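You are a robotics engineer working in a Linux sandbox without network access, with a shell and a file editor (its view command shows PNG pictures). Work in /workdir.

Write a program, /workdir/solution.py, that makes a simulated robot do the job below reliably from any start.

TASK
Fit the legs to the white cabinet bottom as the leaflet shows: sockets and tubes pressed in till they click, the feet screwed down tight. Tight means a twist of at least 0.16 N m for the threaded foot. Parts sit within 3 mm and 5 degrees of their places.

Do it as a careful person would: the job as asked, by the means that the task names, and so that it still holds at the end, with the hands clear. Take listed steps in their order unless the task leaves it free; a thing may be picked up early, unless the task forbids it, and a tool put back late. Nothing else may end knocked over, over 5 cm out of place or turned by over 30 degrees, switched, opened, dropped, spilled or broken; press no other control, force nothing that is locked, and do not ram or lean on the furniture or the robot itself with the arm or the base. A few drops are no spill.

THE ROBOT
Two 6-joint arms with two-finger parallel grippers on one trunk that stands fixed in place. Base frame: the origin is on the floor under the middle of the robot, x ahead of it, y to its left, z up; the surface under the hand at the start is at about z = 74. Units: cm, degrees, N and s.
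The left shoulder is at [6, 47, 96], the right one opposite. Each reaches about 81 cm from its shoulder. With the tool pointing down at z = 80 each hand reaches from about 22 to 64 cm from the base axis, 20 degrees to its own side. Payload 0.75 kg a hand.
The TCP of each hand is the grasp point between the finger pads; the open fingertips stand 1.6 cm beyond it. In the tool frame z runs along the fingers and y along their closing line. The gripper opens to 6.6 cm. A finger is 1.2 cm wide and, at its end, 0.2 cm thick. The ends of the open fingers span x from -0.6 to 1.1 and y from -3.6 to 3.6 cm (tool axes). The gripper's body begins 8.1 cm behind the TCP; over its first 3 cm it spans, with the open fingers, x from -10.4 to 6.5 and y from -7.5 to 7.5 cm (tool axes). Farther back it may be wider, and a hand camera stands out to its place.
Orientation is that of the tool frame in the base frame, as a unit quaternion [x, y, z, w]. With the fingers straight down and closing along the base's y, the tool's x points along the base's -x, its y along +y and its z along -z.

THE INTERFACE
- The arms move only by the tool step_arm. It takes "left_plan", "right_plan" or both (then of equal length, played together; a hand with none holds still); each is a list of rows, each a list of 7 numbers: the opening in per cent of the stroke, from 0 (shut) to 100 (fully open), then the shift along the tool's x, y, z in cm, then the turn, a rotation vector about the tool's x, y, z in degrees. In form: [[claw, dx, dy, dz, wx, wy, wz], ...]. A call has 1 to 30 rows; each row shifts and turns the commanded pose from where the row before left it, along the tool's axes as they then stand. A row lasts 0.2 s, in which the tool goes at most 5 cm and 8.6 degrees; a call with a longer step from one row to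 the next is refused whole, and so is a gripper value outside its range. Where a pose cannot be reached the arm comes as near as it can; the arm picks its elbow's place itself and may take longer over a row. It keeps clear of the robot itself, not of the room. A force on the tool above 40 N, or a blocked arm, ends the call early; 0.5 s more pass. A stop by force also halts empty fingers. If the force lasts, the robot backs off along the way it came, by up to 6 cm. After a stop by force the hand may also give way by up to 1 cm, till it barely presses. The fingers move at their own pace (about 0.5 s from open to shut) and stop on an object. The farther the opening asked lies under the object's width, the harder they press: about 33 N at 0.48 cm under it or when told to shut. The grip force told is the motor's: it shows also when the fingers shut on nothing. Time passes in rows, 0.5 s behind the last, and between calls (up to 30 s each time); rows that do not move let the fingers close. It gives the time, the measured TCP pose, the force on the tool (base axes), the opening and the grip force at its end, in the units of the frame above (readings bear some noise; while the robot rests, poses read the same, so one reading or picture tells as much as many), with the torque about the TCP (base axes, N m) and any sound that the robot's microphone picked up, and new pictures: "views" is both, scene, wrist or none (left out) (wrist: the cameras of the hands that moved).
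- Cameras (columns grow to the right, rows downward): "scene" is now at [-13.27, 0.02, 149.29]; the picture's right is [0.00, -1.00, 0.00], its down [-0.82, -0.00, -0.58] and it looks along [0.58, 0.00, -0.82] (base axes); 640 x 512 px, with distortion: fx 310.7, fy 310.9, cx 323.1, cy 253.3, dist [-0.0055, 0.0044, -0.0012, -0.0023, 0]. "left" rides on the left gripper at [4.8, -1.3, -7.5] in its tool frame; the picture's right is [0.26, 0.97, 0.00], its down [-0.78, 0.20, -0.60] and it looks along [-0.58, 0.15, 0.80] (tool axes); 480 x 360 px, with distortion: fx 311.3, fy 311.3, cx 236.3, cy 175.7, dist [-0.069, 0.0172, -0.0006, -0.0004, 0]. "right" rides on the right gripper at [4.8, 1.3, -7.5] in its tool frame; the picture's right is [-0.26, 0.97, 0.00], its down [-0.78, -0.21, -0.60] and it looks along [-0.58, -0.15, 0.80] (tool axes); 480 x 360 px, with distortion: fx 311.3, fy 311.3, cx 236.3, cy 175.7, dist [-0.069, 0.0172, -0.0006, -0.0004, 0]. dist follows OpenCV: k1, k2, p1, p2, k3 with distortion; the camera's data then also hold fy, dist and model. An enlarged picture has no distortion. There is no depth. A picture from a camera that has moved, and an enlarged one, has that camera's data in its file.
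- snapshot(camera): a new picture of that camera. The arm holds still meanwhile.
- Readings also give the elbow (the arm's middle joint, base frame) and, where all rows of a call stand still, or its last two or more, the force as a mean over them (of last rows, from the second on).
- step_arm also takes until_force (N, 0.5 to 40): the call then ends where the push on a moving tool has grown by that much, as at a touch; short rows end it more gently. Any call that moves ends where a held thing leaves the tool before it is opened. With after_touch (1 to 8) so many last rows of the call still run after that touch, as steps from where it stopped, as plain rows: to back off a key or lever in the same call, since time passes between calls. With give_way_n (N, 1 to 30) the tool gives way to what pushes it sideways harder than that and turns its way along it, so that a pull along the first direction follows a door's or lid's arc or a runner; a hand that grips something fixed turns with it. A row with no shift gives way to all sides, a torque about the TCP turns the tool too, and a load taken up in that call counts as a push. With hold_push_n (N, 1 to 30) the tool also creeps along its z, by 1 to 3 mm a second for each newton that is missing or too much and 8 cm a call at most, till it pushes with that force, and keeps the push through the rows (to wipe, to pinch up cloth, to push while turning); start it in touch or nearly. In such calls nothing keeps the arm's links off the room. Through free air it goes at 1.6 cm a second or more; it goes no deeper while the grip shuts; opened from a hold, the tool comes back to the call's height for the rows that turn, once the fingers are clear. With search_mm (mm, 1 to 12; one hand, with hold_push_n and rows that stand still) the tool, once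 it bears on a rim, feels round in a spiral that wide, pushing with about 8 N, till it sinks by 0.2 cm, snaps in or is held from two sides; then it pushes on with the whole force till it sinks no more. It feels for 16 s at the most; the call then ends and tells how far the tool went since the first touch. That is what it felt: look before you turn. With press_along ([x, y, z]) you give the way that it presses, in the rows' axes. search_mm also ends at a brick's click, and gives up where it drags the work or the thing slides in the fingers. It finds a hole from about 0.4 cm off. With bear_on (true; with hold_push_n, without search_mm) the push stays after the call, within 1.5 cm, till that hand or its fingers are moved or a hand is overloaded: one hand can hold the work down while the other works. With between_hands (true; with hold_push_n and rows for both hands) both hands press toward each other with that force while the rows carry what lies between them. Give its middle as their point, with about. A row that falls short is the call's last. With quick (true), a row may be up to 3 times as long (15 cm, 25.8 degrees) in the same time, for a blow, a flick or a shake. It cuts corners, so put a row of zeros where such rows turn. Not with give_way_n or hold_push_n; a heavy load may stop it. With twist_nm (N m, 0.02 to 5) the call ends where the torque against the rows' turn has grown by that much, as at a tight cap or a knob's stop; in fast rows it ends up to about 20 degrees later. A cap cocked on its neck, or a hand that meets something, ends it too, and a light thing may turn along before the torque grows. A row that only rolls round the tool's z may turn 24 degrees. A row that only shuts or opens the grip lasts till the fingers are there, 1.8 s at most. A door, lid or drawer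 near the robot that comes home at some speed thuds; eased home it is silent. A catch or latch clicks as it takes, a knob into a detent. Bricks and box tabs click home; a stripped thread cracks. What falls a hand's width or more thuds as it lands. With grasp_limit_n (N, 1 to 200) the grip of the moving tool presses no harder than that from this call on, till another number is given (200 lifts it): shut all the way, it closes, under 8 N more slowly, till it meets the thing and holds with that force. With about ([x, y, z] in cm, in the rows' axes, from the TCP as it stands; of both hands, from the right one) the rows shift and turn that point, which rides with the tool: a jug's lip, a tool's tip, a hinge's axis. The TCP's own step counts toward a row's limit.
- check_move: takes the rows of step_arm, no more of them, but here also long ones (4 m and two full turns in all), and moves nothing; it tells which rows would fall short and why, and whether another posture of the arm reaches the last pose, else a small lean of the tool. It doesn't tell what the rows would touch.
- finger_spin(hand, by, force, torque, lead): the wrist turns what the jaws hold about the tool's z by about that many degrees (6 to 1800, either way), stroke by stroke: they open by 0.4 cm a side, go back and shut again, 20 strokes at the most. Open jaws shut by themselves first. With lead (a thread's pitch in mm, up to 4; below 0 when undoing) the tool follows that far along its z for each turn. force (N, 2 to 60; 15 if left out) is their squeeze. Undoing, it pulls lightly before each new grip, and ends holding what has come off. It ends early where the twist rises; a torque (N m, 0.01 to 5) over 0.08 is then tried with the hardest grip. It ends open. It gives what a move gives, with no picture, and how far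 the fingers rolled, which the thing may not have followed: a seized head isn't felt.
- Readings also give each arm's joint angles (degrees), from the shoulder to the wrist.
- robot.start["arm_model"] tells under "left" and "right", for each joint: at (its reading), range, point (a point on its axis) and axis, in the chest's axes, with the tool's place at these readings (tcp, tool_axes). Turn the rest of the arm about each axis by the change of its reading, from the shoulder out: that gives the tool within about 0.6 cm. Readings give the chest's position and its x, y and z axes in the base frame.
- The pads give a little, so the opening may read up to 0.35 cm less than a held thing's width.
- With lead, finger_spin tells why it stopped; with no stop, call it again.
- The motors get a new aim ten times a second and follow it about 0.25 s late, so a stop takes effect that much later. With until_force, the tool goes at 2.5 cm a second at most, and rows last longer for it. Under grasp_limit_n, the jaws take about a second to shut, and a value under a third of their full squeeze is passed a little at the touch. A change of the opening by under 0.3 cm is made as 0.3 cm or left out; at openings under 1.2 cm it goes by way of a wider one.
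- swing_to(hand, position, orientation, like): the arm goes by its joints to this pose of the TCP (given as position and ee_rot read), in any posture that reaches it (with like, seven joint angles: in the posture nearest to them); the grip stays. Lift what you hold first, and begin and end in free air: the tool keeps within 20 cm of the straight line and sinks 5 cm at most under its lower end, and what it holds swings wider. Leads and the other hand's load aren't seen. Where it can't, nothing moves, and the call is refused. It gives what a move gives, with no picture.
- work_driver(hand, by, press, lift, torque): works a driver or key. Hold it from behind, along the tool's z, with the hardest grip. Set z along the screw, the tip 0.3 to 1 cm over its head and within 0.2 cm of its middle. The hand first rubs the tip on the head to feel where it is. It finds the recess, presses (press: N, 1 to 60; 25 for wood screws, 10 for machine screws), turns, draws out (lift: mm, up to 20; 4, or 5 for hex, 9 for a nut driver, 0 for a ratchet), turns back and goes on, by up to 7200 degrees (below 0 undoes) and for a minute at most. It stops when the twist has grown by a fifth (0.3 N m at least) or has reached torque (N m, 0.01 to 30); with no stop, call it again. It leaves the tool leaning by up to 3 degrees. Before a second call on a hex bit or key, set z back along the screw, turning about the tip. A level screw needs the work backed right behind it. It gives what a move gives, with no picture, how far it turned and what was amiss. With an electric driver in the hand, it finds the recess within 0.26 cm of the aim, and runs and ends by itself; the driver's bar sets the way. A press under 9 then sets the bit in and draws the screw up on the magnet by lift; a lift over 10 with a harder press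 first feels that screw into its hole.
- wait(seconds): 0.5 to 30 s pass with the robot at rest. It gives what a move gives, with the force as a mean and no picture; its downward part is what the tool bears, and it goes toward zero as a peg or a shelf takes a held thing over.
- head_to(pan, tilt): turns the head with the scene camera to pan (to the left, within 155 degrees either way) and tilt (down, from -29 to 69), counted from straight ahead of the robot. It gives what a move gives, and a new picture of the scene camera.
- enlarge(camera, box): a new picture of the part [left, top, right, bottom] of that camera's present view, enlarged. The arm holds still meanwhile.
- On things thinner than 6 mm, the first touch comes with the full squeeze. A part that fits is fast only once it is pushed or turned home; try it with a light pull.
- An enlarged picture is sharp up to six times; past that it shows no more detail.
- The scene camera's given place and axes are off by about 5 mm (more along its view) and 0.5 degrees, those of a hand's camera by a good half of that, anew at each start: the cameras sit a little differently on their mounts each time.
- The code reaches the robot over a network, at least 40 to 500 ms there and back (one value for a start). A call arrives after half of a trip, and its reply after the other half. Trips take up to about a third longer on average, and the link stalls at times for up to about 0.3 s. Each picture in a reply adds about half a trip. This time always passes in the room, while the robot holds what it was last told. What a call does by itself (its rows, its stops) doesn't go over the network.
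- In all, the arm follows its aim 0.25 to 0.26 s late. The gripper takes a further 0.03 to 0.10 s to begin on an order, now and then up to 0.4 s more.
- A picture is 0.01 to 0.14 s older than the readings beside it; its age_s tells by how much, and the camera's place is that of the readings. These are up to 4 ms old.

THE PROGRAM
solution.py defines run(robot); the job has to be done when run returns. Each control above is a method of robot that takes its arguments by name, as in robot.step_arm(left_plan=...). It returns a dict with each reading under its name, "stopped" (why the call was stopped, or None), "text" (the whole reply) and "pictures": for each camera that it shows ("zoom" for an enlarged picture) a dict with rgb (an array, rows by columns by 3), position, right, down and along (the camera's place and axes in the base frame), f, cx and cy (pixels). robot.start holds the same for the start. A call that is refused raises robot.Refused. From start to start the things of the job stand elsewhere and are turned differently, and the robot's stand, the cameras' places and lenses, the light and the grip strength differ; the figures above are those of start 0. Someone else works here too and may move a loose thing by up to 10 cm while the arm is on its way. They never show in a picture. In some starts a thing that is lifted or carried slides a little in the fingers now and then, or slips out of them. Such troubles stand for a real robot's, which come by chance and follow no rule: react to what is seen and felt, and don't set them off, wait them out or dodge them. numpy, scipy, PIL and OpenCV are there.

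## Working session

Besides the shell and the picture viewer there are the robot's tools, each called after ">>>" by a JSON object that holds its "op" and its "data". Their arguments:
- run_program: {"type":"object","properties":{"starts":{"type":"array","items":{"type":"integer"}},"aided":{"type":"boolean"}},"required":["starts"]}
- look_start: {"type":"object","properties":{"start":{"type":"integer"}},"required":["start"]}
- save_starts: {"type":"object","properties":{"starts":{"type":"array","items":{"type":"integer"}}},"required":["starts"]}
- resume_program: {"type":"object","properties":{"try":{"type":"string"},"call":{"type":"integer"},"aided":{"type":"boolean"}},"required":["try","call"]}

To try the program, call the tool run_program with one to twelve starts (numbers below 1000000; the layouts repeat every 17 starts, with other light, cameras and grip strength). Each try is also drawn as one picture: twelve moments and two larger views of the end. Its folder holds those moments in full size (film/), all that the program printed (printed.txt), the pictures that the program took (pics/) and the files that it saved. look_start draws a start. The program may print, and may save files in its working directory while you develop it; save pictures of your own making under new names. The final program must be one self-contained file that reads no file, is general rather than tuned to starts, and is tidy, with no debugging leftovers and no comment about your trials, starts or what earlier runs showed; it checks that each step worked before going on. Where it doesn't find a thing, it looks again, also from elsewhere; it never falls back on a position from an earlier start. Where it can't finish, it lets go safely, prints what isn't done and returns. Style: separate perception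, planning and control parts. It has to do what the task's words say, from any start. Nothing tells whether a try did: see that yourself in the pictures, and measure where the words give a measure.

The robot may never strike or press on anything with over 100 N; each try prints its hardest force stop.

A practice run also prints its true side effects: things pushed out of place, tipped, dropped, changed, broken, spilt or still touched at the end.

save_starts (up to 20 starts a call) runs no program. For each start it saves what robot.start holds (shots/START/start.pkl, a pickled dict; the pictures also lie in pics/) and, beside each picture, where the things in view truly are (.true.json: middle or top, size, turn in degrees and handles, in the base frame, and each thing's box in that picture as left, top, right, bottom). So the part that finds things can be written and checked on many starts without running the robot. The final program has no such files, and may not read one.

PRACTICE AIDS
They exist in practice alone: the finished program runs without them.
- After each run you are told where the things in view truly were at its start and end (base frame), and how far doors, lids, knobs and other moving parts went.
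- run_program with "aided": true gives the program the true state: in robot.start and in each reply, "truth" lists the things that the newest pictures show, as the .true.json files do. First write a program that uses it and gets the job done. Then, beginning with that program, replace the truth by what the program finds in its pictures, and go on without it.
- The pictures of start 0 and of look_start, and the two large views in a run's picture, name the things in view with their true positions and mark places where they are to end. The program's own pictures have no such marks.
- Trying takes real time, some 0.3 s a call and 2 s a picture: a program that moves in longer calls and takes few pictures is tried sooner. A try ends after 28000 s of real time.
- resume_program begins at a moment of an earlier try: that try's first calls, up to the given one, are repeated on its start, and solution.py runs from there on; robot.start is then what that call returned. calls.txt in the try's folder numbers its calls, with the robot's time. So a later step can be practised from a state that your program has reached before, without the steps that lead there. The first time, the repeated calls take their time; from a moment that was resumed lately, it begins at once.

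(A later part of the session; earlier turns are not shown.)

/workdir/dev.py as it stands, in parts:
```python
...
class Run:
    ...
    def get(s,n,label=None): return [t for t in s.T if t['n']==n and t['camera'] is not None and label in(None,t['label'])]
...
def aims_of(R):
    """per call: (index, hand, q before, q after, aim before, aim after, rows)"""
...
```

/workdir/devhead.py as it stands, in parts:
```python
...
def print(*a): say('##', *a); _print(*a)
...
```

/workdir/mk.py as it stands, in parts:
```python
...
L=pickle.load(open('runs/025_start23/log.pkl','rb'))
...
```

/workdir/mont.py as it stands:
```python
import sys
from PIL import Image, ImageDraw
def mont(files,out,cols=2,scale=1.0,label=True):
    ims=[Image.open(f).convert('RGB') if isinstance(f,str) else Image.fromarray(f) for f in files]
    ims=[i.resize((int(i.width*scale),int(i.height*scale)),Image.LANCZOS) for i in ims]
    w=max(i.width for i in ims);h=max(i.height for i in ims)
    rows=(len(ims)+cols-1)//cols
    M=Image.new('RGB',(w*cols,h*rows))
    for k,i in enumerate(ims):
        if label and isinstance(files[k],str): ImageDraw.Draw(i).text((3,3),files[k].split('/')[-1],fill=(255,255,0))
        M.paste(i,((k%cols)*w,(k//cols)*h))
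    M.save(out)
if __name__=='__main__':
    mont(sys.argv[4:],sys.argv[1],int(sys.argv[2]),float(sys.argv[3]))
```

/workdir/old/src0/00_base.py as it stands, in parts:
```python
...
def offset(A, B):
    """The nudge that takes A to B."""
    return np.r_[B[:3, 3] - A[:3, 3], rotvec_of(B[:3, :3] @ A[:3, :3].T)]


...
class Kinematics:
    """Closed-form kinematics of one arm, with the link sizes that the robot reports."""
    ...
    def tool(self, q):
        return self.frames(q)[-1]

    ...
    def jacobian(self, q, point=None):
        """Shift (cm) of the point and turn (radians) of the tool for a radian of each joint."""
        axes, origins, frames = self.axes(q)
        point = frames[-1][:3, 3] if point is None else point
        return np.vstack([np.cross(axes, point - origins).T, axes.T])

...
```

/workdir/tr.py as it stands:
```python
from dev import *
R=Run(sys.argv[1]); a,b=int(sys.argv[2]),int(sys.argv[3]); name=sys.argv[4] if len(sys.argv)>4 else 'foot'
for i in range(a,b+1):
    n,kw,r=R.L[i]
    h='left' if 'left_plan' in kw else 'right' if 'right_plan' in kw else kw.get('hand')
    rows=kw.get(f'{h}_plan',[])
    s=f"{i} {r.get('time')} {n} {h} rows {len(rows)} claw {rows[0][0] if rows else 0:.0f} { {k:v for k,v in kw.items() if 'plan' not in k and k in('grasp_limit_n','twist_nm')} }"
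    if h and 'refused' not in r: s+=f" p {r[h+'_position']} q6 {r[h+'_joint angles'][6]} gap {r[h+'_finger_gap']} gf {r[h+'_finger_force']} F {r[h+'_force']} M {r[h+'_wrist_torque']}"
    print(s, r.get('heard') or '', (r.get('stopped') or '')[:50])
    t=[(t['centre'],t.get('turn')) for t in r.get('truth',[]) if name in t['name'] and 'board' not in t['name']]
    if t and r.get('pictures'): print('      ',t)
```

```bash
cd /workdir && python3 tr.py 25:17 509 534 zzz | cut -c1-220; cat > x1.py <<'EOF'
from dev import *
R=Run('25:17')
for i,h,q0,q1,a0,a1,n in aims_of(R):
    if 505<=i<=550: print(i,h,n,'q',q1,'aim-q',a1-q1,'lag-',lag(q1,-1),'lag+',lag(q1,1)) if i in(505,526) else print(i,h,n,'q',q1,'aim-q',a1-q1)
for i in range(516,527): print(i,[k for k in R.L[i][2] if 'reach' in k or 'short' in k], R.L[i][2].get('text','')[-200:] if i in (521,522,524) else '')
EOF
python3 x1.py
```

```text
509 829.2 step_arm right rows 1 claw 100 {} p [49.47, -6.75, 87.51] q6 -71.5 gap 6.6 gf 0.0 F [-15.4, -11.9, -1.4] M [0.07, -0.2, -0.07]  
510 830.8 step_arm right rows 3 claw 100 {} p [49.51, -6.71, 86.52] q6 -71.7 gap 6.6 gf 0.1 F [-16.7, -14.0, -2.0] M [0.12, -0.28, -0.05]  
511 833.9 step_arm right rows 6 claw 0 {'grasp_limit_n': 9} p [49.58, -6.67, 86.49] q6 -71.8 gap 4.88 gf 8.4 F [9.7, 6.5, 6.8] M [-0.14, 0.29, 0.04]  
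512 838.5 step_arm right rows 19 claw 0 {} p [49.51, -6.95, 86.25] q6 33.2 gap 4.88 gf 8.4 F [-5.9, -5.5, 0.9] M [-0.11, 0.13, 0.05]  
513 840.6 step_arm right rows 7 claw 0 {} p [49.5, -7.03, 86.2] q6 74.0 gap 4.88 gf 8.5 F [-14.4, -17.2, -0.1] M [0.32, -0.11, 0.07]  
514 842.0 step_arm right rows 3 claw 100 {'grasp_limit_n': 200} p [49.4, -6.9, 86.21] q6 74.1 gap 6.57 gf 0.1 F [-9.6, -9.3, -0.5] M [-0.07, 0.02, 0.01]  
515 847.0 step_arm right rows 21 claw 100 {} p [49.43, -6.75, 87.39] q6 -71.5 gap 6.57 gf 0.1 F [-17.3, -13.6, -1.8] M [0.12, -0.25, -0.06]  
516 847.9 step_arm right rows 1 claw 100 {} p [49.41, -6.75, 87.33] q6 -71.6 gap 6.57 gf 0.0 F [4.9, 4.9, 2.8] M [-0.16, 0.08, 0.03]  
517 849.8 step_arm right rows 4 claw 100 {} p [49.15, -6.93, 86.32] q6 -71.3 gap 6.57 gf 0.1 F [19.7, 15.9, -0.6] M [-0.15, 0.2, 0.07]  
518 853.0 step_arm right rows 6 claw 0 {'grasp_limit_n': 9} p [49.22, -7.06, 86.43] q6 -71.0 gap 4.92 gf 8.6 F [17.3, 13.7, 0.7] M [-0.13, 0.31, 0.04]  
519 857.2 step_arm right rows 18 claw 0 {} p [49.21, -7.15, 86.18] q6 34.1 gap 4.92 gf 8.6 F [-14.7, -14.7, 0.0] M [0.34, -0.07, 0.1]  
520 859.4 step_arm right rows 8 claw 0 {} p [49.21, -7.17, 86.13] q6 74.8 gap 4.92 gf 8.4 F [-15.2, -15.8, -0.8] M [0.19, -0.07, 0.05]  
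521 860.8 step_arm right rows 3 claw 100 {'grasp_limit_n': 200} p [49.22, -7.05, 86.11] q6 75.1 gap 6.6 gf 0.1 F [1.5, 0.6, 2.0] M [-0.24, 0.17, 0.01]  
522 865.7 step_arm right rows 21 claw 100 {} p [49.02, -6.92, 87.19] q6 -70.8 gap 6.6 gf 0.1 F [-16.0, -12.8, -2.4] M [0.07, -0.24, -0.08]  
523 866.5 step_arm right rows 1 claw 100 {} p [49.0, -6.92, 87.18] q6 -71.2 gap 6.6 gf 0.0 F [-16.1, -14.0, -2.0] M [0.11, -0.27, -0.09]  
524 868.4 step_arm right rows 4 claw 100 {} p [48.64, -7.3, 85.0] q6 -70.6 gap 6.6 gf 0.0 F [9.6, 8.4, 1.1] M [-0.12, 0.25, 0.06]  
525 872.0 step_arm right rows 6 claw 0 {'grasp_limit_n': 9} p [48.8, -7.44, 85.05] q6 -70.7 gap 4.62 gf 7.8 F [15.7, 12.2, 7.1] M [-0.2, 0.35, 0.05]  
526 876.4 step_arm right rows 19 claw 0 {} p [48.7, -7.43, 85.0] q6 34.6 gap 4.62 gf 7.1 F [-8.2, -7.9, -5.9] M [0.21, 0.1, 0.1]  
527 879.0 step_arm right rows 9 claw 0 {} p [48.66, -7.41, 85.0] q6 75.7 gap 4.62 gf 7.7 F [-17.3, -16.7, -6.5] M [0.39, -0.12, 0.09]  
528 880.4 step_arm right rows 3 claw 100 {'grasp_limit_n': 200} p [48.8, -7.37, 85.19] q6 75.9 gap 6.6 gf 0.0 F [3.5, 3.8, 0.0] M [-0.09, 0.18, -0.02]  
529 885.5 step_arm right rows 21 claw 100 {} p [48.8, -7.19, 86.95] q6 -70.7 gap 6.6 gf 0.0 F [-16.2, -13.0, -1.6] M [0.1, -0.29, -0.08]  
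530 886.3 step_arm right rows 1 claw 100 {} p [48.84, -7.19, 86.97] q6 -70.7 gap 6.6 gf 0.1 F [-15.5, -12.9, -1.9] M [0.13, -0.26, -0.08]  
531 888.0 step_arm right rows 3 claw 100 {} p [48.28, -7.63, 84.59] q6 -70.4 gap 6.6 gf 0.1 F [10.2, 8.7, 1.2] M [-0.1, 0.24, 0.06]  
532 891.2 step_arm right rows 6 claw 0 {'grasp_limit_n': 9} p [48.4, -7.77, 84.48] q6 -70.1 gap 4.52 gf 6.1 F [4.3, 3.4, -0.5] M [-0.1, 0.16, 0.01]  
533 897.2 step_arm right rows 19 claw 0 {'twist_nm': 0.2} p [48.3, -7.54, 84.72] q6 35.6 gap 4.52 gf 5.8 F [-15.0, -14.4, -7.8] M [0.27, -0.09, 0.05]  
534 899.5 step_arm right rows 8 claw 0 {'twist_nm': 0.2} p [48.2, -7.55, 84.8] q6 76.2 gap 4.52 gf 6.5 F [-16.4, -16.0, -6.7] M [0.22, -0.13, 0.1]  
505 right 18 q [43.58 52.38 43.63 -2.69 78.04 32.93] aim-q [ 0.02 -0.26 -1.16 -0.08  0.28  0.4 ] lag- [-0.17 -3.   -0.82 -0.18 -0.26 -0.21] lag+ [ 0.16 -0.39  0.11  0.23  0.21  0.28]
506 right 7 q [44.75 58.26 32.34 -6.04 87.67 73.73] aim-q [-0.03 -0.05 -1.64 -0.13  0.73  0.26]
507 right 3 q [44.88 58.47 31.99 -6.23 87.91 73.9 ] aim-q [-0.16 -0.26 -1.29  0.06  0.48  0.09]
508 right 21 q [ 39.72  57.81  31.6    9.1   88.88 -71.38] aim-q [-0.25  0.56 -3.    0.42  1.51 -0.19]
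509 right 1 q [ 39.71  57.89  31.5    9.15  88.89 -71.47] aim-q [-0.24  0.49 -2.91  0.37  1.5  -0.1 ]
510 right 3 q [ 39.64  58.11  32.99   9.4   87.18 -71.7 ] aim-q [-0.18  0.08 -2.01  0.12  0.75 -0.1 ]
511 right 6 q [ 39.56  58.29  32.72   9.6   87.13 -71.8 ] aim-q [-0.1  -0.1  -1.74 -0.08  0.8  -0.  ]
512 right 19 q [43.48 52.26 44.5  -2.61 77.56 33.21] aim-q [ 0.11 -0.16 -1.73 -0.17  0.46  0.19]
513 right 7 q [44.66 57.82 33.86 -6.21 86.93 74.02] aim-q [ 0.05  0.3  -2.72  0.04  1.1   0.06]
514 right 3 q [44.82 57.83 33.82 -6.21 86.91 74.09] aim-q [-0.11  0.29 -2.68  0.03  1.12 -0.  ]
515 right 21 q [ 39.71  57.45  32.58   9.21  88.14 -71.49] aim-q [-0.26  0.77 -3.42  0.3   1.82 -0.1 ]
516 right 1 q [ 39.7   57.77  32.09   9.3   88.51 -71.6 ] aim-q [-0.24  0.45 -2.93  0.22  1.45  0.01]
517 right 4 q [ 39.7   56.41  36.67   9.4   85.36 -71.29] aim-q [-0.22 -2.5  -1.44  0.02  0.61  0.4 ]
518 right 6 q [ 39.61  55.98  37.28   9.25  85.   -71.  ] aim-q [-0.14 -2.07 -2.05  0.18  0.97  0.11]
519 right 18 q [43.62 50.96 47.15 -2.88 76.06 34.09] aim-q [ 0.02  0.25 -2.32 -0.03  0.86  0.13]
520 right 8 q [44.76 56.36 36.84 -6.22 85.37 74.83] aim-q [-0.01  0.43 -2.76 -0.02  1.17  0.16]
521 right 3 q [44.85 56.37 36.86 -6.26 85.08 75.11] aim-q [-0.1   0.42 -2.78  0.02  1.46 -0.11]
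522 right 21 q [ 39.86  55.53  36.7    9.2   85.96 -70.78] aim-q [-0.38  0.92 -3.73  0.28  1.9  -0.4 ]
523 right 1 q [ 39.82  55.71  36.38   9.34  86.28 -71.19] aim-q [-0.34  0.74 -3.41  0.14  1.58  0.  ]
524 right 4 q [ 39.81  55.63  40.68   9.22  83.1  -70.57] aim-q [-0.32 -0.31 -2.75  0.07  1.35  0.  ]
525 right 6 q [ 39.55  55.52  40.82   9.4   82.92 -70.72] aim-q [-0.06 -0.2  -2.89 -0.1   1.53  0.15]
526 right 19 q [43.7  50.63 50.01 -2.69 74.31 34.58] aim-q [-0.01 -0.16 -3.45 -0.3   1.68  0.28] lag- [-0.17 -2.96 -0.82 -0.18 -0.26 -0.21] lag+ [ 0.16 -0.38  0.11  0.23  0.21  0.28]
527 right 9 q [44.79 55.83 39.98 -5.7  83.75 75.7 ] aim-q [-0.01 -0.07 -3.57 -0.57  1.59  0.01]
528 right 3 q [44.9  55.87 39.59 -6.21 83.81 75.87] aim-q [-0.11 -0.11 -3.18 -0.07  1.53 -0.16]
529 right 21 q [ 39.78  54.27  39.6    9.25  84.41 -70.67] aim-q [-0.29  0.87 -3.78  0.22  1.86 -0.21]
530 right 1 q [ 39.76  54.37  39.36   9.24  84.56 -70.69] aim-q [-0.27  0.77 -3.53  0.24  1.71 -0.18]
531 right 3 q [ 39.77  54.3   44.06   9.32  81.27 -70.37] aim-q [-0.24 -0.05 -3.74  0.1   1.97  0.37]
532 right 6 q [ 39.59  54.29  44.29   9.33  80.99 -70.11] aim-q [-0.06 -0.04 -3.97  0.1   2.24  0.11]
533 right 19 q [43.9  50.38 51.01 -2.72 74.2  35.59] aim-q [-0.14 -0.54 -2.94 -0.4   1.16  0.1 ]
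534 right 8 q [45.06 54.8  42.37 -5.83 82.79 76.2 ] aim-q [-0.21  0.11 -4.02 -0.5   1.75  0.37]
535 right 3 q [45.03 54.88 42.24 -6.02 82.55 76.63] aim-q [-0.18  0.04 -3.89 -0.31  1.98 -0.06]
536 right 21 q [ 39.75  52.88  42.57   9.34  82.99 -70.11] aim-q [-0.21  1.12 -4.25  0.09  2.02 -0.2 ]
537 right 1 q [ 39.73  52.95  42.42   9.4   83.1  -70.18] aim-q [-0.19  1.06 -4.1   0.02  1.91 -0.13]
538 right 4 q [ 39.68  52.92  45.57   9.21  80.65 -69.83] aim-q [-0.06  0.19 -2.72 -0.18  1.24  0.51]
539 right 6 q [ 39.68  52.9   45.98   8.9   80.08 -69.31] aim-q [-0.06  0.2  -3.13  0.12  1.81 -0.  ]
540 right 19 q [43.83 48.97 53.44 -2.62 72.87 36.31] aim-q [ 0.02  0.14 -3.75 -0.61  1.82  0.36]
541 right 9 q [44.86 53.29 45.26 -6.09 81.56 76.69] aim-q [ 0.06  0.7  -4.95 -0.27  2.22  0.87]
542 right 3 q [44.94 53.29 45.04 -6.12 81.55 77.7 ] aim-q [-0.02  0.69 -4.73 -0.24  2.23 -0.14]
543 right 23 q [ 39.9   51.58  45.38   9.42  81.38 -69.28] aim-q [-0.32  1.23 -4.44 -0.    2.25 -0.35]
544 right 1 q [ 39.91  51.67  45.19   9.4   81.52 -69.4 ] aim-q [-0.33  1.14 -4.25  0.01  2.11 -0.23]
545 right 5 q [ 40.21  48.39  53.11   8.94  76.22 -67.31] aim-q [-0.1  -1.67 -2.77  0.02  1.34  0.33]
546 right 3 q [ 40.15  48.26  53.24   8.84  76.07 -67.2 ] aim-q [-0.04 -1.54 -2.91  0.13  1.49  0.23]
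547 right 3 q [ 40.18  46.52  56.57   8.56  74.17 -65.86] aim-q [-0.32 -0.43 -2.74 -0.39  1.75  0.33]
548 right 3 q [ 40.17  44.74  59.84   8.2   72.45 -64.09] aim-q [-0.41 -0.36 -2.67 -0.14  1.62  0.45]
549 right 3 q [ 40.12  43.23  62.67   8.16  71.07 -62.47] aim-q [-0.5  -0.6  -2.22 -0.28  1.33  1.18]
550 right 3 q [ 40.12  41.72  65.44   8.01  69.67 -60.78] aim-q [-0.55 -0.47 -2.16 -0.13  1.4   1.12]
516 [] 
517 [] 
518 [] 
519 [] 
520 [] 
521 [] out the tool's z of: [100.0, -250.0]
chest position: [-0.02, 0.0, 96.0]
chest axes: [[1.0, 0.0, 0.0], [0.0, 1.0, 0.0], [0.0, 0.0, 1.0]]
head pan, tilt: [0.0, 52.0]
stops so far: 1, the hardest at 40 N
522 [] out the tool's z of: [240.0, -100.0]
chest position: [-0.02, 0.0, 96.0]
chest axes: [[1.0, 0.0, 0.0], [0.0, 1.0, 0.0], [0.0, 0.0, 1.0]]
head pan, tilt: [0.0, 52.0]
stops so far: 1, the hardest at 40 N
523 [] 
524 [] out the tool's z of: [240.0, -100.0]
chest position: [-0.02, 0.0, 96.0]
chest axes: [[1.0, 0.0, 0.0], [0.0, 1.0, 0.0], [0.0, 0.0, 1.0]]
head pan, tilt: [0.0, 52.0]
stops so far: 1, the hardest at 40 N
525 [] 
526 [] 
```

```bash
cd /workdir && cat > x1.py <<'EOF'
from dev import *
R=Run(sys.argv[1]); st=R.L[0][2]; K={h:Kinematics(st['arm_model'][h],np.array(st['chest position'])) for h in ('left','right')}
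for i,h,q0,q1,a0,a1,n in aims_of(R):
    if int(sys.argv[2])<=i<=int(sys.argv[3]):
        r=R.L[i][2]; J=K[h].jacobian(q1); tau=J[:3].T@np.array(r[h+'_force'])/100+J[3:].T@np.array(r[h+'_wrist_torque'])
        est=-np.degrees(tau/STIFFNESS); d=a1-q1-est
        print(i,h,n,'q3',q1[2].round(1),'aim-q',a1-q1,'est',est,'diff',d,'cart',offset(K[h].tool(a1-d),K[h].tool(a1))[:3])
EOF
python3 x1.py 25:17 478 530; sed -n 107,164p src/00_base.py
```

```text
478 right 1 q3 32.3 aim-q [ 0.04 -2.22  0.66  0.09 -0.54  0.08] est [ 0.36 -0.42 -0.62 -0.73 -2.85 -0.37] diff [-0.33 -1.8   1.28  0.82  2.31  0.46] cart [-0.65 -0.81  1.03]
479 right 2 q3 33.0 aim-q [-0.15 -3.31  1.06  0.03 -0.79  0.22] est [-1.26  0.34  1.07 -0.    6.75 -0.15] diff [ 1.11 -3.65 -0.01  0.03 -7.55  0.37] cart [1.37 3.05 3.68]
480 right 2 q3 34.5 aim-q [-0.15 -3.43  0.63 -0.17 -0.41  0.18] est [-1.11  0.3   0.91 -0.48  5.66  0.26] diff [ 0.96 -3.72 -0.29  0.31 -6.06 -0.08] cart [1.13 2.74 3.91]
481 right 3 q3 35.3 aim-q [-0.08 -3.17  1.02 -0.21 -0.69  0.15] est [ 0.15 -0.29 -0.19 -0.68 -0.03 -0.25] diff [-0.24 -2.88  1.21  0.47 -0.66  0.4 ] cart [0.17 0.06 2.3 ]
482 right 1 q3 35.3 aim-q [-0.09 -3.16  1.07 -0.18 -0.73  0.15] est [ 0.39 -0.49 -0.4  -0.64 -0.64 -0.14] diff [-0.47 -2.67  1.47  0.47 -0.09  0.29] cart [ 0.12 -0.35  1.93]
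483 right 3 q3 35.8 aim-q [-0.08 -3.11  0.55 -0.19 -0.34  0.13] est [-0.44 -0.27  0.02 -0.96  1.35 -0.07] diff [ 0.36 -2.84  0.53  0.77 -1.7   0.2 ] cart [0.08 1.03 2.61]
484 right 3 q3 35.7 aim-q [-0.07 -3.07  0.65 -0.18 -0.46  0.14] est [ 0.22 -0.69 -0.61 -1.37 -1.33 -0.1 ] diff [-0.29 -2.38  1.26  1.19  0.87  0.24] cart [-0.39 -0.27  1.67]
485 right 6 q3 24.8 aim-q [-0.   -1.02  0.3   0.02 -0.25 -0.11] est [ 1.6  -0.55 -0.97  0.85 -5.79 -0.  ] diff [-1.6  -0.47  1.27 -0.83  5.55 -0.11] cart [-0.07 -3.04 -0.38]
486 right 9 q3 25.7 aim-q [-0.21 -3.06  1.23  0.46 -0.82  0.02] est [-0.55 -0.26 -0.07 -0.16  0.83  0.08] diff [ 0.34 -2.8   1.3   0.62 -1.65 -0.07] cart [-0.08  0.67  2.23]
487 right 4 q3 26.3 aim-q [-0.13 -1.1   0.56  0.2  -0.96 -0.16] est [-0.45 -0.39 -0.74 -0.02 -4.61 -0.25] diff [ 0.32 -0.71  1.3   0.22  3.65  0.1 ] cart [-1.5  -0.69 -0.05]
488 right 1 q3 26.3 aim-q [-0.12 -1.11  0.55  0.19 -0.88 -0.15] est [-0.65 -0.21 -0.59 -0.29 -4.22 -0.01] diff [ 0.54 -0.9   1.13  0.47  3.34 -0.15] cart [-1.56 -0.33  0.28]
489 right 3 q3 27.9 aim-q [ 0.08 -3.9   1.65  0.09 -1.14 -0.14] est [ 1.16  0.5   1.15  0.68  7.28 -0.16] diff [-1.07 -4.4   0.5  -0.59 -8.42  0.02] cart [3.44 1.25 4.11]
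490 right 6 q3 28.7 aim-q [ 0.07 -3.42  0.85  0.03 -0.7  -0.12] est [0.82 0.26 0.64 0.22 4.11 0.1 ] diff [-0.75 -3.68  0.21 -0.19 -4.81 -0.23] cart [2.17 0.74 3.67]
491 right 17 q3 42.5 aim-q [ 0.1  -0.3  -0.94 -0.12  0.36  0.41] est [ 0.44 -0.09 -0.53  0.62 -3.2   0.36] diff [-0.34 -0.21 -0.41 -0.74  3.56  0.05] cart [-0.32 -1.17  0.28]
492 right 7 q3 29.1 aim-q [ 0.08 -0.86  0.15 -0.19 -0.34  0.56] est [ 0.55 -0.33 -0.97  0.46 -6.4   0.38] diff [-0.47 -0.54  1.12 -0.65  6.06  0.19] cart [-1.18 -2.22 -0.26]
493 right 3 q3 29.6 aim-q [ 0.05 -1.04 -0.36 -0.17  0.23 -0.04] est [-0.22  0.49  0.62  0.41  2.61  0.2 ] diff [ 0.27 -1.53 -0.98 -0.58 -2.38 -0.24] cart [0.96 1.05 2.11]
494 right 20 q3 28.5 aim-q [-0.27 -0.06 -1.79  0.4   0.87 -0.59] est [-1.08 -0.54 -1.08  0.26 -6.38 -0.13] diff [ 0.81  0.47 -0.71  0.15  7.25 -0.45] cart [-2.45 -0.79 -0.37]
495 right 1 q3 28.2 aim-q [-0.17 -0.21 -1.48  0.12  0.63 -0.16] est [-1.41 -0.52 -1.   -0.18 -5.87 -0.11] diff [ 1.24  0.31 -0.48  0.3   6.49 -0.05] cart [-2.62 -0.28 -0.27]
496 right 3 q3 29.3 aim-q [-0.13 -0.5   0.07 -0.06 -0.16 -0.15] est [ 0.01  0.48  0.42 -0.87  1.02  0.01] diff [-0.15 -0.98 -0.35  0.81 -1.17 -0.15] cart [0.45 0.54 1.25]
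497 right 6 q3 29.6 aim-q [-0.11 -0.5  -0.3  -0.05  0.18 -0.11] est [-0.78  0.77  0.49 -1.91  0.21 -0.15] diff [ 0.67 -1.27 -0.79  1.86 -0.03  0.03] cart [-0.49  1.32  1.83]
498 right 18 q3 42.3 aim-q [ 0.15 -0.67 -0.81 -0.32 -0.04  0.46] est [ 1.08 -0.65 -1.33 -0.36 -6.13 -0.12] diff [-0.93 -0.02  0.52  0.04  6.1   0.58] cart [-0.96 -2.31 -0.67]
499 right 7 q3 30.8 aim-q [ 0.14 -0.24 -1.69 -0.32  0.7   0.55] est [ 0.92 -0.82 -1.31 -0.88 -6.55  0.26] diff [-0.78  0.57 -0.38  0.56  7.24  0.29] cart [-1.3  -2.23 -0.7 ]
500 right 3 q3 30.7 aim-q [ 0.12 -0.32 -1.6  -0.32  0.67  0.05] est [-0.68 -0.2  -0.45 -1.18 -2.72  0.09] diff [ 0.8  -0.12 -1.15  0.86  3.39 -0.03] cart [-1.33  0.29  0.64]
501 right 21 q3 28.3 aim-q [-0.17 -0.12 -1.71  0.12  0.79 -0.5 ] est [-1.33 -0.59 -1.07  0.13 -6.04 -0.2 ] diff [ 1.17  0.47 -0.64 -0.01  6.83 -0.3 ] cart [-2.57 -0.47 -0.38]
502 right 1 q3 28.1 aim-q [-0.15 -0.22 -1.51  0.06  0.69 -0.31] est [-1.56 -0.52 -1.03 -0.44 -6.11 -0.13] diff [ 1.42  0.29 -0.49  0.5   6.8  -0.18] cart [-2.87 -0.14 -0.25]
503 right 4 q3 32.3 aim-q [-0.05 -2.51 -1.1  -0.07  0.35 -0.28] est [ 1.16  0.38  1.15 -0.26  7.23 -0.26] diff [-1.22 -2.89 -2.25  0.2  -6.89 -0.02] cart [3.52 1.46 4.05]
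504 right 6 q3 33.0 aim-q [-0.07 -2.12 -1.81  0.07  0.93 -0.01] est [ 1.43  0.46  1.15 -0.41  6.67 -0.04] diff [-1.5  -2.59 -2.96  0.47 -5.74  0.03] cart [3.51 1.2  4.16]
505 right 18 q3 43.6 aim-q [ 0.02 -0.26 -1.16 -0.08  0.28  0.4 ] est [ 0.29 -0.28 -1.05 -0.26 -5.82  0.36] diff [-0.28  0.02 -0.11  0.18  6.1   0.04] cart [-1.31 -1.61 -0.33]
506 right 7 q3 32.3 aim-q [-0.03 -0.05 -1.64 -0.13  0.73  0.26] est [ 1.24 -0.45 -1.08  1.28 -6.38  0.6 ] diff [-1.26  0.41 -0.55 -1.41  7.11 -0.34] cart [-0.36 -2.99 -0.34]
507 right 3 q3 32.0 aim-q [-0.16 -0.26 -1.29  0.06  0.48  0.09] est [ 0.01 -0.02 -0.27 -0.5  -2.13  0.12] diff [-0.17 -0.24 -1.02  0.56  2.62 -0.03] cart [-0.38 -0.37  0.73]
508 right 21 q3 31.6 aim-q [-0.25  0.56 -3.    0.42  1.51 -0.19] est [-0.94 -0.68 -1.22  0.68 -6.44 -0.05] diff [ 0.69  1.24 -1.78 -0.26  7.96 -0.15] cart [-2.27 -0.99 -0.64]
509 right 1 q3 31.5 aim-q [-0.24  0.49 -2.91  0.37  1.5  -0.1 ] est [-1.27 -0.49 -1.01 -0.13 -5.71 -0.19] diff [ 1.03  0.98 -1.9   0.5   7.21  0.09] cart [-2.43 -0.31 -0.2 ]
510 right 3 q3 33.0 aim-q [-0.18  0.08 -2.01  0.12  0.75 -0.1 ] est [-0.78 -0.64 -1.2   1.08 -6.3   0.01] diff [ 0.6   0.72 -0.81 -0.96  7.05 -0.1 ] cart [-2.01 -1.19 -0.64]
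511 right 6 q3 32.7 aim-q [-0.1  -0.1  -1.74 -0.08  0.8  -0.  ] est [ 1.38  1.04  1.04 -0.46  3.17 -0.08] diff [-1.48 -1.14 -2.78  0.38 -2.37  0.08] cart [2.49 0.29 2.64]
512 right 19 q3 44.5 aim-q [ 0.11 -0.16 -1.73 -0.17  0.46  0.19] est [-0.03 -0.09 -0.45 -0.1  -2.72  0.31] diff [ 0.13 -0.07 -1.29 -0.07  3.17 -0.12] cart [-0.49 -0.32  0.65]
513 right 7 q3 33.9 aim-q [ 0.05  0.3  -2.72  0.04  1.1   0.06] est [ 2.21 -0.42 -1.1   1.46 -6.43  0.18] diff [-2.16  0.72 -1.62 -1.42  7.54 -0.12] cart [ 0.45 -3.56 -0.09]
514 right 3 q3 33.8 aim-q [-0.11  0.29 -2.68  0.03  1.12 -0.  ] est [ 0.24 -0.36 -0.75 -0.1  -4.23  0.1 ] diff [-0.35  0.65 -1.92  0.13  5.36 -0.1 ] cart [-0.69 -1.16  0.22]
515 right 21 q3 32.6 aim-q [-0.26  0.77 -3.42  0.3   1.82 -0.1 ] est [-1.32 -0.58 -1.17  0.05 -6.4  -0.08] diff [ 1.07  1.35 -2.26  0.25  8.21 -0.02] cart [-2.62 -0.5  -0.46]
516 right 1 q3 32.1 aim-q [-0.24  0.45 -2.93  0.22  1.45  0.01] est [-0.25  0.45  0.52 -0.83  1.9   0.03] diff [ 0.01  0.   -3.45  1.04 -0.45 -0.02] cart [0.78 1.12 1.88]
517 right 4 q3 36.7 aim-q [-0.22 -2.5  -1.44  0.02  0.61  0.4 ] est [1.28 0.4  1.25 0.2  7.43 0.15] diff [-1.5  -2.9  -2.69 -0.18 -6.82  0.25] cart [3.96 1.29 4.23]
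518 right 6 q3 37.3 aim-q [-0.14 -2.07 -2.05  0.18  0.97  0.11] est [ 1.26  0.48  1.17 -0.37  6.33 -0.08] diff [-1.4  -2.55 -3.22  0.54 -5.36  0.19] cart [3.46 1.31 4.24]
519 right 18 q3 47.2 aim-q [ 0.02  0.25 -2.32 -0.03  0.86  0.13] est [ 0.53 -0.38 -1.19 -0.65 -5.95  0.36] diff [-0.51  0.63 -1.13  0.62  6.81 -0.23] cart [-1.18 -1.64 -0.44]
520 right 8 q3 36.8 aim-q [-0.01  0.43 -2.76 -0.02  1.17  0.16] est [ 0.97 -0.53 -1.21 -0.14 -6.5   0.15] diff [-0.98  0.96 -1.55  0.12  7.67  0.01] cart [-0.88 -2.35 -0.43]
521 right 3 q3 36.9 aim-q [-0.1   0.42 -2.78  0.02  1.46 -0.11] est [0.44 0.22 0.16 1.27 0.03 0.24] diff [-0.54  0.2  -2.94 -1.25  1.43 -0.35] cart [ 1.08 -0.32  1.39]
522 right 21 q3 36.7 aim-q [-0.38  0.92 -3.73  0.28  1.9  -0.4 ] est [-1.1  -0.65 -1.21  0.66 -5.99 -0.22] diff [ 0.72  1.56 -2.52 -0.38  7.89 -0.19] cart [-2.07 -0.82 -0.55]
523 right 1 q3 36.4 aim-q [-0.34  0.74 -3.41  0.14  1.58  0.  ] est [-0.45 -0.6  -1.2   1.5  -6.17 -0.23] diff [ 0.11  1.34 -2.2  -1.36  7.75  0.23] cart [-1.45 -1.58 -0.54]
524 right 4 q3 40.7 aim-q [-0.32 -0.31 -2.75  0.07  1.35  0.  ] est [ 0.22  0.38  0.76 -1.15  3.52  0.09] diff [-0.54 -0.69 -3.51  1.22 -2.17 -0.08] cart [1.86 1.36 2.56]
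525 right 6 q3 40.8 aim-q [-0.06 -0.2  -2.89 -0.1   1.53  0.15] est [ 1.25  1.28  1.59 -1.41  5.55 -0.09] diff [-1.31 -1.47 -4.49  1.31 -4.03  0.24] cart [3.28 1.63 3.73]
526 right 19 q3 50.0 aim-q [-0.01 -0.16 -3.45 -0.3   1.68  0.28] est [ 0.04 -1.   -1.18 -1.5  -3.55  0.42] diff [-0.05  0.84 -2.27  1.19  5.23 -0.14] cart [-0.93 -0.46  0.13]
527 right 9 q3 40.0 aim-q [-0.01 -0.07 -3.57 -0.57  1.59  0.01] est [ 0.25 -1.31 -1.79 -2.43 -6.88  0.29] diff [-0.26  1.24 -1.77  1.86  8.47 -0.28] cart [-1.98 -1.54 -0.71]
528 right 3 q3 39.6 aim-q [-0.11 -0.11 -3.18 -0.07  1.53 -0.16] est [-0.29  0.08  0.25 -0.56  1.3  -0.  ] diff [ 0.18 -0.19 -3.43  0.5   0.23 -0.16] cart [0.65 1.15 1.98]
529 right 21 q3 39.6 aim-q [-0.29  0.87 -3.78  0.22  1.86 -0.21] est [-1.07 -0.55 -1.19  0.72 -5.98 -0.16] diff [ 0.78  1.42 -2.59 -0.5   7.84 -0.04] cart [-2.02 -0.73 -0.35]
530 right 1 q3 39.4 aim-q [-0.27  0.77 -3.53  0.24  1.71 -0.18] est [-0.75 -0.57 -1.18  0.94 -5.8  -0.17] diff [ 0.48  1.34 -2.36 -0.7   7.51 -0.01] cart [-1.73 -1.   -0.39]
class Kinematics:
    """Closed-form kinematics of one arm, with the link sizes that the robot reports."""

    def __init__(self, model, chest):
        six = [0, 1, 3, 4, 5, 6]
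        points, at = np.array(model["point"])[six], np.array(model["at"])[six]
        self.side = float(np.sign(model["axis"][0][2]))
        self.shoulder = points[1] + chest
        self.upper = length(points[2] - points[1])
        self.fore = length(points[4] - points[2])
        self.hand = length(np.array(model["tcp"]) - points[4])
        upper = points[2] - points[1]
        outward = upper[0] * np.cos(np.radians(at[0])) + upper[1] * np.sin(np.radians(self.side * at[0]))
        self.crook = np.degrees(np.arctan2(outward, upper[2])) - at[1]
        self.low, self.high = np.array(model["range"])[six].T

    def frames(self, q):
        """Frames after each joint, and last the tool's."""
        q = np.moveaxis(np.asarray(q, float), -1, 0)
        waist = shift(self.shoulder) @ turn("z", self.side * q[0])
        upper = waist @ turn("y", q[1] + self.crook)
        fore = upper @ shift(0, 0, self.upper) @ turn("y", q[2] - self.crook)
        roll = fore @ turn("z", self.side * q[3])
        wrist = roll @ shift(0, 0, self.fore) @ turn("y", q[4])
        hand = wrist @ turn("z", self.side * q[5])
        return waist, upper, fore, roll, wrist, hand, hand @ shift(0, 0, self.hand)

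    def tool(self, q):
        return self.frames(q)[-1]

    def axes(self, q):
        frames = self.frames(q)
        signs = (self.side, 1, 1, self.side, 1, self.side)
        axes = np.array([s * F[:3, k] for F, k, s in zip(frames, (2, 1, 1, 2, 1, 2), signs)])
        return axes, np.array([F[:3, 3] for F in frames[:6]]), frames

    def jacobian(self, q, point=None):
        """Shift (cm) of the point and turn (radians) of the tool for a radian of each joint."""
        axes, origins, frames = self.axes(q)
        point = frames[-1][:3, 3] if point is None else point
        return np.vstack([np.cross(axes, point - origins).T, axes.T])

    def joints(self, T):
        """Elbow-up joint angles for tool poses; not a number where they are out of reach."""
        wrist = T[..., :3, 3] - self.hand * T[..., :3, 2] - self.shoulder
        out, span = length(wrist[..., :2]), length(wrist)
        with np.errstate(invalid="ignore"):
            bend = np.arccos((span ** 2 - self.upper ** 2 - self.fore ** 2) / (2 * self.upper * self.fore))
        lean = np.arctan2(out, wrist[..., 2]) - np.arctan2(self.fore * np.sin(bend),
                                                           self.upper + self.fore * np.cos(bend))
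        yaw = heading(wrist)
        M = inverse(turn("z", yaw) @ turn("y", np.degrees(lean + bend))) @ T
        q = [self.side * yaw, np.degrees(lean) - self.crook, np.degrees(bend) + self.crook,
             self.side * np.degrees(np.arctan2(M[..., 1, 2], M[..., 0, 2])),
             np.degrees(np.arccos(np.clip(M[..., 2, 2], -1, 1))),
             self.side * np.degrees(np.arctan2(M[..., 2, 1], -M[..., 2, 0]))]
        return np.stack(q, axis=-1)
```

```bash
cd /workdir && cat > x2.py <<'EOF'
from dev import *
rows=[]
for d in sorted(glob.glob('runs/02[45]_*')):
    R=Run(d); last={'left':0,'right':0}; cnt={'left':0,'right':0}; A={i:(h,q0,q1,a0,a1,n) for i,h,q0,q1,a0,a1,n in aims_of(R)}; low={'left':99,'right':99}
    for i,(name,kw,r) in enumerate(R.L):
        if name=='swing_to': cnt[kw['hand']]=0; low[kw['hand']]=99
        if i in A:
            h,q0,q1,a0,a1,n=A[i]; cnt[h]+=1; low[h]=min(low[h],a1[2])
            if n==1 and kw.get('views')=='wrist':
                e=(a1-q1)[2]; v=min(e+0.82,0)+max(e-0.11,0)
                rows.append((cnt[h],q1[2],low[h],v))
rows=np.array(rows)
for lo,hi in ((0,32),(32,40),(40,55),(55,200)):
    for a,b in ((0,8),(8,16),(16,30),(30,60),(60,999)):
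        s=rows[(rows[:,2]>=lo)&(rows[:,2]<hi)&(rows[:,0]>=a)&(rows[:,0]<b)]
        if len(s): print(f'min q3 {lo}-{hi} calls {a}-{b} n {len(s)} viol pct5 {np.percentile(s[:,3],5):.2f} med {np.median(s[:,3]):.2f} pct95 {np.percentile(s[:,3],95):.2f}')
EOF
python3 x2.py
```

```text
min q3 0-32 calls 0-8 n 41 viol pct5 -1.54 med 0.00 pct95 0.71
min q3 0-32 calls 8-16 n 126 viol pct5 -0.83 med 0.00 pct95 0.61
min q3 0-32 calls 16-30 n 84 viol pct5 -0.84 med 0.00 pct95 0.50
min q3 0-32 calls 30-60 n 61 viol pct5 -1.65 med 0.00 pct95 0.23
min q3 0-32 calls 60-999 n 55 viol pct5 -2.83 med -0.26 pct95 0.98
min q3 32-40 calls 0-8 n 38 viol pct5 -0.67 med 0.00 pct95 0.78
min q3 32-40 calls 8-16 n 107 viol pct5 -0.67 med 0.00 pct95 0.78
min q3 32-40 calls 16-30 n 94 viol pct5 -0.75 med 0.00 pct95 0.38
min q3 32-40 calls 30-60 n 21 viol pct5 -0.59 med 0.00 pct95 0.04
min q3 32-40 calls 60-999 n 2 viol pct5 -0.02 med -0.01 pct95 -0.00
min q3 40-55 calls 0-8 n 118 viol pct5 -0.88 med 0.00 pct95 0.16
min q3 40-55 calls 8-16 n 258 viol pct5 -0.57 med 0.00 pct95 0.34
min q3 40-55 calls 16-30 n 142 viol pct5 -0.29 med 0.00 pct95 0.26
min q3 40-55 calls 30-60 n 68 viol pct5 -0.25 med 0.00 pct95 0.04
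min q3 40-55 calls 60-999 n 23 viol pct5 -0.38 med 0.00 pct95 0.05
min q3 55-200 calls 0-8 n 379 viol pct5 -0.52 med 0.00 pct95 0.18
min q3 55-200 calls 8-16 n 241 viol pct5 -0.28 med 0.00 pct95 0.15
min q3 55-200 calls 16-30 n 113 viol pct5 -0.09 med 0.00 pct95 0.17
min q3 55-200 calls 30-60 n 69 viol pct5 -0.22 med 0.00 pct95 0.00
min q3 55-200 calls 60-999 n 12 viol pct5 -0.03 med 0.00 pct95 0.00
```

```bash
cd /workdir && grep -H "tighten\|foot . is fast" runs/025_*/dev.txt | sed 's/runs.025_start//; s/.dev.txt//' | cut -c1-125
```

```text
17: 547    933    tighten gone 1.47 torque [-0.06  0.64  0.18] F [15.4 13.1  4.5] moved [-0.36 -0.43 -0.03]
17: 548    934    tighten gone 1.89 torque [-0.29  0.99  0.24] F [15.3 11.   4.9] moved [-0.37 -0.53  0.03]
17: 549    935    tighten gone 1.80 torque [-0.07  0.43  0.3 ] F [13.  11.9  3.6] moved [-0.4  -0.46  0.  ]
17: 550    936    tighten gone 1.78 torque [-0.11  0.39  0.26] F [12.8 12.2  3.3] moved [-0.43 -0.46  0.01]
17: 563    966    tighten gone 1.29 torque [-0.12  0.43  0.13] F [13.  11.9  3.8] moved [-0.37 -0.36 -0.03]
17: 564    968    tighten gone 1.87 torque [-0.26  0.93  0.29] F [12.8 10.9  5.9] moved [-0.4  -0.45  0.02]
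17: 565    969    tighten gone 1.64 torque [-0.16  0.38  0.43] F [11.3 11.3  5. ] moved [-0.36 -0.38 -0.01]
17: 566    970    tighten gone 1.90 torque [-0.25  0.4   0.35] F [11.8 11.   5.5] moved [-0.42 -0.48  0.  ]
17: 570    977 ## foot 1 is fast
17: 693   1232    tighten gone 1.15 torque [ 0.14 -0.27  0.06] F [ 18.9 -16.4   1.2] moved [-0.13  0.1  -0.02]
17: 694   1233    tighten gone 1.59 torque [ 0.04 -0.34  0.05] F [ 19.5 -15.6   2.1] moved [-0.11  0.05  0.01]
17: 707   1257    tighten gone 0.14 torque [ 0.05 -0.37  0.28] F [ 17.4 -12.7   1.3] moved [-0.13  0.05 -0.01]
17: 708   1258    tighten gone 0.07 torque [ 0.04 -0.28  0.47] F [ 18.7 -15.5   0.1] moved [-0.17  0.09  0.01]
17: 712   1265 ## foot 2 is fast
17: 777   1434    tighten gone 0.16 torque [-0.12  0.2   0.49] F [-0.1 -1.1 10.2] moved [-0.01 -0.01  0.  ]
17: 781   1440 ## foot 3 is fast
17: 876   1640    tighten gone 0.11 torque [-0.51  0.    0.39] F [2.7 4.5 9.6] moved [-0.01 -0.01 -0.  ]
17: 880   1646 ## foot 4 is fast
19: 552    966    tighten gone 0.49 torque [0.46 0.2  0.37] F [ 17.4 -16.    3.2] moved [-0.06 -0.02  0.05]
19: 556    972 ## foot 1 is fast
19: 670   1211    tighten gone 0.20 torque [-0.08  0.2   0.43] F [-0.1  0.7  9.9] moved [0.   0.01 0.  ]
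19: 674   1216 ## foot 2 is fast
19: 768   1436    tighten gone 0.30 torque [-0.34  0.08  0.42] F [-0.9  1.8  8.8] moved [-0.01 -0.02 -0.  ]
19: 772   1442 ## foot 3 is fast
19: 889   1686    tighten gone 0.15 torque [0.03 0.68 0.39] F [-1.   1.7  9.6] moved [-0.   -0.01 -0.  ]
19: 893   1691 ## foot 4 is fast
24: 605   1329    tighten gone 0.19 torque [-0.2   0.09  0.4 ] F [-9.7 12.   3. ] moved [-0.01  0.01 -0.  ]
24: 609   1334 ## foot 1 is fast
24: 681   1519    tighten gone 0.28 torque [-0.58  0.09  0.4 ] F [ 9.   7.4 12. ] moved [ 0.01 -0.03  0.01]
24: 685   1525 ## foot 2 is fast
24: 775   1746    tighten gone 0.15 torque [0.27 0.66 0.35] F [ 4.9 -6.1 12.8] moved [ 0.01  0.   -0.01]
24: 779   1751 ## foot 3 is fast
24: 875   1975    tighten gone 0.17 torque [-0.71  0.13  0.57] F [ 5.2  3.5 14.7] moved [ 0.01 -0.03  0.  ]
24: 879   1981 ## foot 4 is fast
30: 479    788    tighten gone 0.89 torque [ 0.23 -0.13  0.14] F [ 13.7 -12.2   0.6] moved [-0.06  0.01 -0.  ]
30: 480    789    tighten gone 1.92 torque [-0.26 -0.47 -0.07] F [-2.5  6.8 -5.2] moved [-0.29 -0.08  0.02]
30: 494    810    tighten gone 0.17 torque [ 0.46 -0.05  0.35] F [ 16.3 -18.1   2.6] moved [-0.03  0.02  0.  ]
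30: 498    815 ## foot 1 is fast
30: 586   1009    tighten gone 0.23 torque [0.12 0.85 0.46] F [ 6.7 -4.9 12.9] moved [-0.04  0.02 -0.  ]
30: 590   1015 ## foot 2 is fast
30: 669   1194    tighten gone 0.21 torque [0.15 0.71 0.55] F [ 2.5 -2.3  8.7] moved [-0.01  0.   -0.  ]
30: 673   1200 ## foot 3 is fast
30: 770   1407    tighten gone 0.25 torque [0.29 0.21 0.43] F [ 4.8 -9.2 11.1] moved [-0.    0.01  0.01]
30: 774   1413 ## foot 4 is fast
32: 765   1305    tighten gone 1.34 torque [ 0.28 -0.24 -0.02] F [ 6.2 -3.7  1.2] moved [-0.02  0.03 -0.  ]
32: 766   1306    tighten gone 1.47 torque [ 0.55 -0.05  0.1 ] F [ 19.3 -16.    3.4] moved [-0.04  0.02  0.  ]
32: 779   1331    tighten gone 0.10 torque [ 0.87 -0.05  0.46] F [10.1 -8.2  3.2] moved [-0.    0.03  0.01]
32: 783   1336 ## foot 1 is fast
32: 853   1506    tighten gone 0.20 torque [-0.54  0.36  0.39] F [ 9.2  7.6 14.3] moved [ 0.02  0.   -0.01]
32: 857   1512 ## foot 2 is fast
32: 944   1713    tighten gone 0.25 torque [0.07 0.74 0.4 ] F [ 4.6 -7.   9.4] moved [-0.02 -0.01  0.01]
32: 948   1718 ## foot 3 is fast
32:1042   1918    tighten gone 0.31 torque [-0.15  0.18  0.49] F [ 9.   5.6 11.2] moved [ 0.   -0.02  0.01]
32:1046   1924 ## foot 4 is fast
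33: 522    971    tighten gone 1.27 torque [0.11 0.42 0.08] F [13.3 15.3  2.4] moved [-0.05 -0.2   0.  ]
33: 523    972    tighten gone 1.68 torque [ 0.55 -0.18  0.  ] F [-1.8  1.9 -1.4] moved [-0.03 -0.17  0.02]
33: 537    995    tighten gone 0.36 torque [0.4  0.07 0.19] F [4.7 7.4 0.5] moved [-0.06 -0.08  0.03]
33: 538    996    tighten gone 0.70 torque [0.07 0.5  0.39] F [16.  17.1  3.6] moved [-0.01 -0.1   0.  ]
33: 542   1002 ## foot 1 is fast
33: 642   1234    tighten gone 0.26 torque [-0.1   0.22  0.36] F [ 4.9 -2.6  6.6] moved [ 0.01  0.   -0.01]
33: 646   1239 ## foot 2 is fast
33: 721   1418    tighten gone 0.27 torque [-0.11  0.33  0.42] F [ 1.1 -0.5  8.6] moved [-0.02 -0.   -0.  ]
33: 725   1423 ## foot 3 is fast
33: 811   1620    tighten gone 0.16 torque [ 0.13 -0.02  0.39] F [-6.2 -6.2  5.8] moved [ 0.02  0.01 -0.01]
33: 815   1625 ## foot 4 is fast
```

```bash
cd /workdir && awk '$1>=295 && $1<=400' runs/025_start24/dev.txt | grep -v "down \[\|press " | cut -c1-150; grep -B8 -A6 "no grasp" runs/025_start24/dev.txt | cut -c1-150
```

```text
 299    614    slab 1.72 moved [-0.01  0.01  0.    0.    0.    0.06]
 299    614 tube at [ 49.4  -28.34  75.9 ] tilt 93 to (9.0, 7.8) by right cost 35.1
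 301    639    part 0.68 at [ 49.34 -28.43  75.53] tilt 90 off [-0.06 -0.09 -0.37]
 301    639    pick cost 39.6 lean 21 roll [-0.07  0.5   0.  ] opening 4.2
 306    646    straddle [ 0.14  0.    0.21  0.03 -0.31 -0.17]
 307    648    rolled [-0.01  0.77  0.19  0.27 -0.38 -0.32] wanted [-0.07  0.5   0.  ]
 312    654    part 0.60 at [ 49.45 -27.75  75.98] tilt 92 off [0.18 0.19 0.45]
 312    654    pick cost 31.8 lean 35 roll [ 0. -0. -0.] opening 4.2
 315    661    at grasp [ 0.46  0.76  1.44  1.64 -2.53  0.22] F [-1.4  3.9 19.8]
 317    664 ## the right hand did not get hold of the tube
 322    672    slab 1.74 moved [ 0.13 -0.03  0.    0.    0.    0.54]
 322    672 tube at [ 49.4  -27.75  75.9 ] tilt 93 to (9.0, 7.8) by right cost 27.5
 324    695    part 0.70 at [ 49.47 -27.82  75.82] tilt 92 off [ 0.06 -0.07 -0.08]
 324    695    pick cost 31.0 lean 35 roll [ 0.02 -0.25 -0.  ] opening 4.2
 329    703    straddle [ 0.06 -0.    0.07  0.13 -0.05 -0.16]
 330    704    rolled [ 0.14 -0.48 -0.02 -0.18 -0.04  0.34] wanted [ 0.02 -0.25 -0.  ]
 335    711    part 0.70 at [ 49.5  -28.25  75.85] tilt 92 off [ 0.02 -0.18  0.03]
 335    711    pick cost 28.6 lean 35 roll [-0.  0.  0.] opening 4.2
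 338    716    at grasp [ 0.29  0.35  0.82  1.04 -1.44  0.09] F [ 2.5  4.3 14.9]
 340    720 ## the right hand did not get hold of the tube
 345    724    slab 1.75 moved [0.11 0.03 0.   0.   0.   0.67]
 348    748    panel 0.78 moved [-0.02  0.02 -0.01 -0.07 -0.   -0.02]
 348    748    height 0.72 miss [-0.   -0.    0.02] tilt 0.1 upright True
 350    751    at grasp [ 0.03  0.22  0.01 -0.11 -0.21 -0.27] F [0.8 1.4 3.9]
 351    752    goal [-2.   7.5  0.   0.   0.   0. ]
 352    755    slide [ 0.76 -0.58 -0.32 -0.69 -0.17 -1.02] F [ -6.6 -21.3   0.4]
 354    758    panel 0.77 moved [ 0.   -0.29  0.07  0.01 -0.09 -3.06]
 362    770    slab 1.85 moved [-0.   -0.01 -0.07  0.06  0.08  0.07]
 362    770 tube at [54.09 16.8  78.9 ] tilt 0 to (-9.0, -7.8) by left cost 9.7
 364    793    part 0.66 at [54.06 16.78 78.84] tilt 0 off [-0.03 -0.02 -0.06]
 364    793    pick cost 9.7 lean 45 roll [0. 0. 0.] opening 5.2
 366    796    at grasp [-0.1   0.    0.   -0.29  0.16 -0.1 ] F [-8.9  8.3  3.2]
 369    800    held 0.60 gap 3.28 moved [ 0.06 -0.07 -0.01  0.31  0.1   0.8 ]
 373    807    held 0.61 gap 3.28 moved [-0.   -0.04 -0.01  0.13 -0.01  0.32]
 373    807    panel 0.70 moved [-0.   -0.02  0.01  0.01 -0.05  0.07]
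 373    807    place (-9.0, -7.8) cost 7.4
 375    810    held 0.63 gap 3.28 moved [-0.    0.01 -0.   -0.04 -0.04 -0.09]
 375    810    panel 0.66 moved [-0.01  0.03 -0.    0.01  0.01 -0.02]
 376    811    near [-0.15  0.03  2.18]
 377    812    probe [ 0.01 -0.14  1.82] F [-1.5 -0.1  4.8]
 378    814    in [ 0.08 -0.12  0.09] F [ 3.  -3.9  4.8]
 379    815    panel 0.79 moved [-0.01 -0.03  0.01  0.04  0.   -0.03]
 389    837    panel 0.80 moved [-0.01 -0.01  0.03  0.01 -0.02  0.01]
 389    837    height 0.64 miss [ 0.07 -0.    0.01] tilt 1.1 upright True
 391    840    at grasp [ 0.1   0.02  0.13 -0.15 -0.09 -0.02] F [1.3 2.9 3.8]
 395    845    ! snap None
 396    846 ## tube 2 is fast
 400    852    panel 0.76 moved [ 0.    0.02 -0.04  0.12  0.03  0.11]
 400    852    height 0.63 miss [ 0.03  0.   -0.05] tilt 0.6 upright True
 523   1100    panel 0.75 moved [-0.01 -0.   -0.02  0.02  0.01  0.2 ]
 523   1100    height 0.63 miss [ 0.02  0.01 -0.04] tilt 0.4 upright True
 528   1105    slab 1.85 moved [ 0.01  0.03 -0.02 -0.08  0.05  0.02]
 528   1105 foot at [ 36.59 -35.67  76.7 ] tilt 0 to (9.0, -7.8) by right cost 4.8
 531   1123    part 0.60 at [ 36.6  -35.92  76.9 ] tilt 14 off [ 0.01 -0.24  0.2 ]
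 531   1123    pick cost 7.1 lean 6 roll [0. 0. 0.] opening 6.6
 533   1129    part 0.46 at [ 36.73 -35.54  78.17] tilt 161 off [0.13 0.37 1.27]
 533   1129    pick cost inf lean 161 roll [0. 0. 0.] opening 6.6
 533   1129 ## no grasp was found for the foot
 538   1136    slab 1.85 moved [-0. -0.  0.  0.  0. -0.]
 538   1136 foot at [ 36.59 -35.67  76.7 ] tilt 0 to (9.0, -7.8) by right cost 4.9
 540   1154    part 0.62 at [ 36.64 -35.65  76.74] tilt 0 off [0.05 0.02 0.04]
 540   1154    pick cost 4.6 lean 20 roll [0. 0. 0.] opening 6.6
 542   1158    at grasp [ 0.2   0.01  0.13  0.17 -0.46 -0.16] F [1.5 1.4 3.7]
 545   1162    held 0.62 gap 4.82 moved [ 0.11 -0.04  0.14 -0.49  0.62 -0.44]
```

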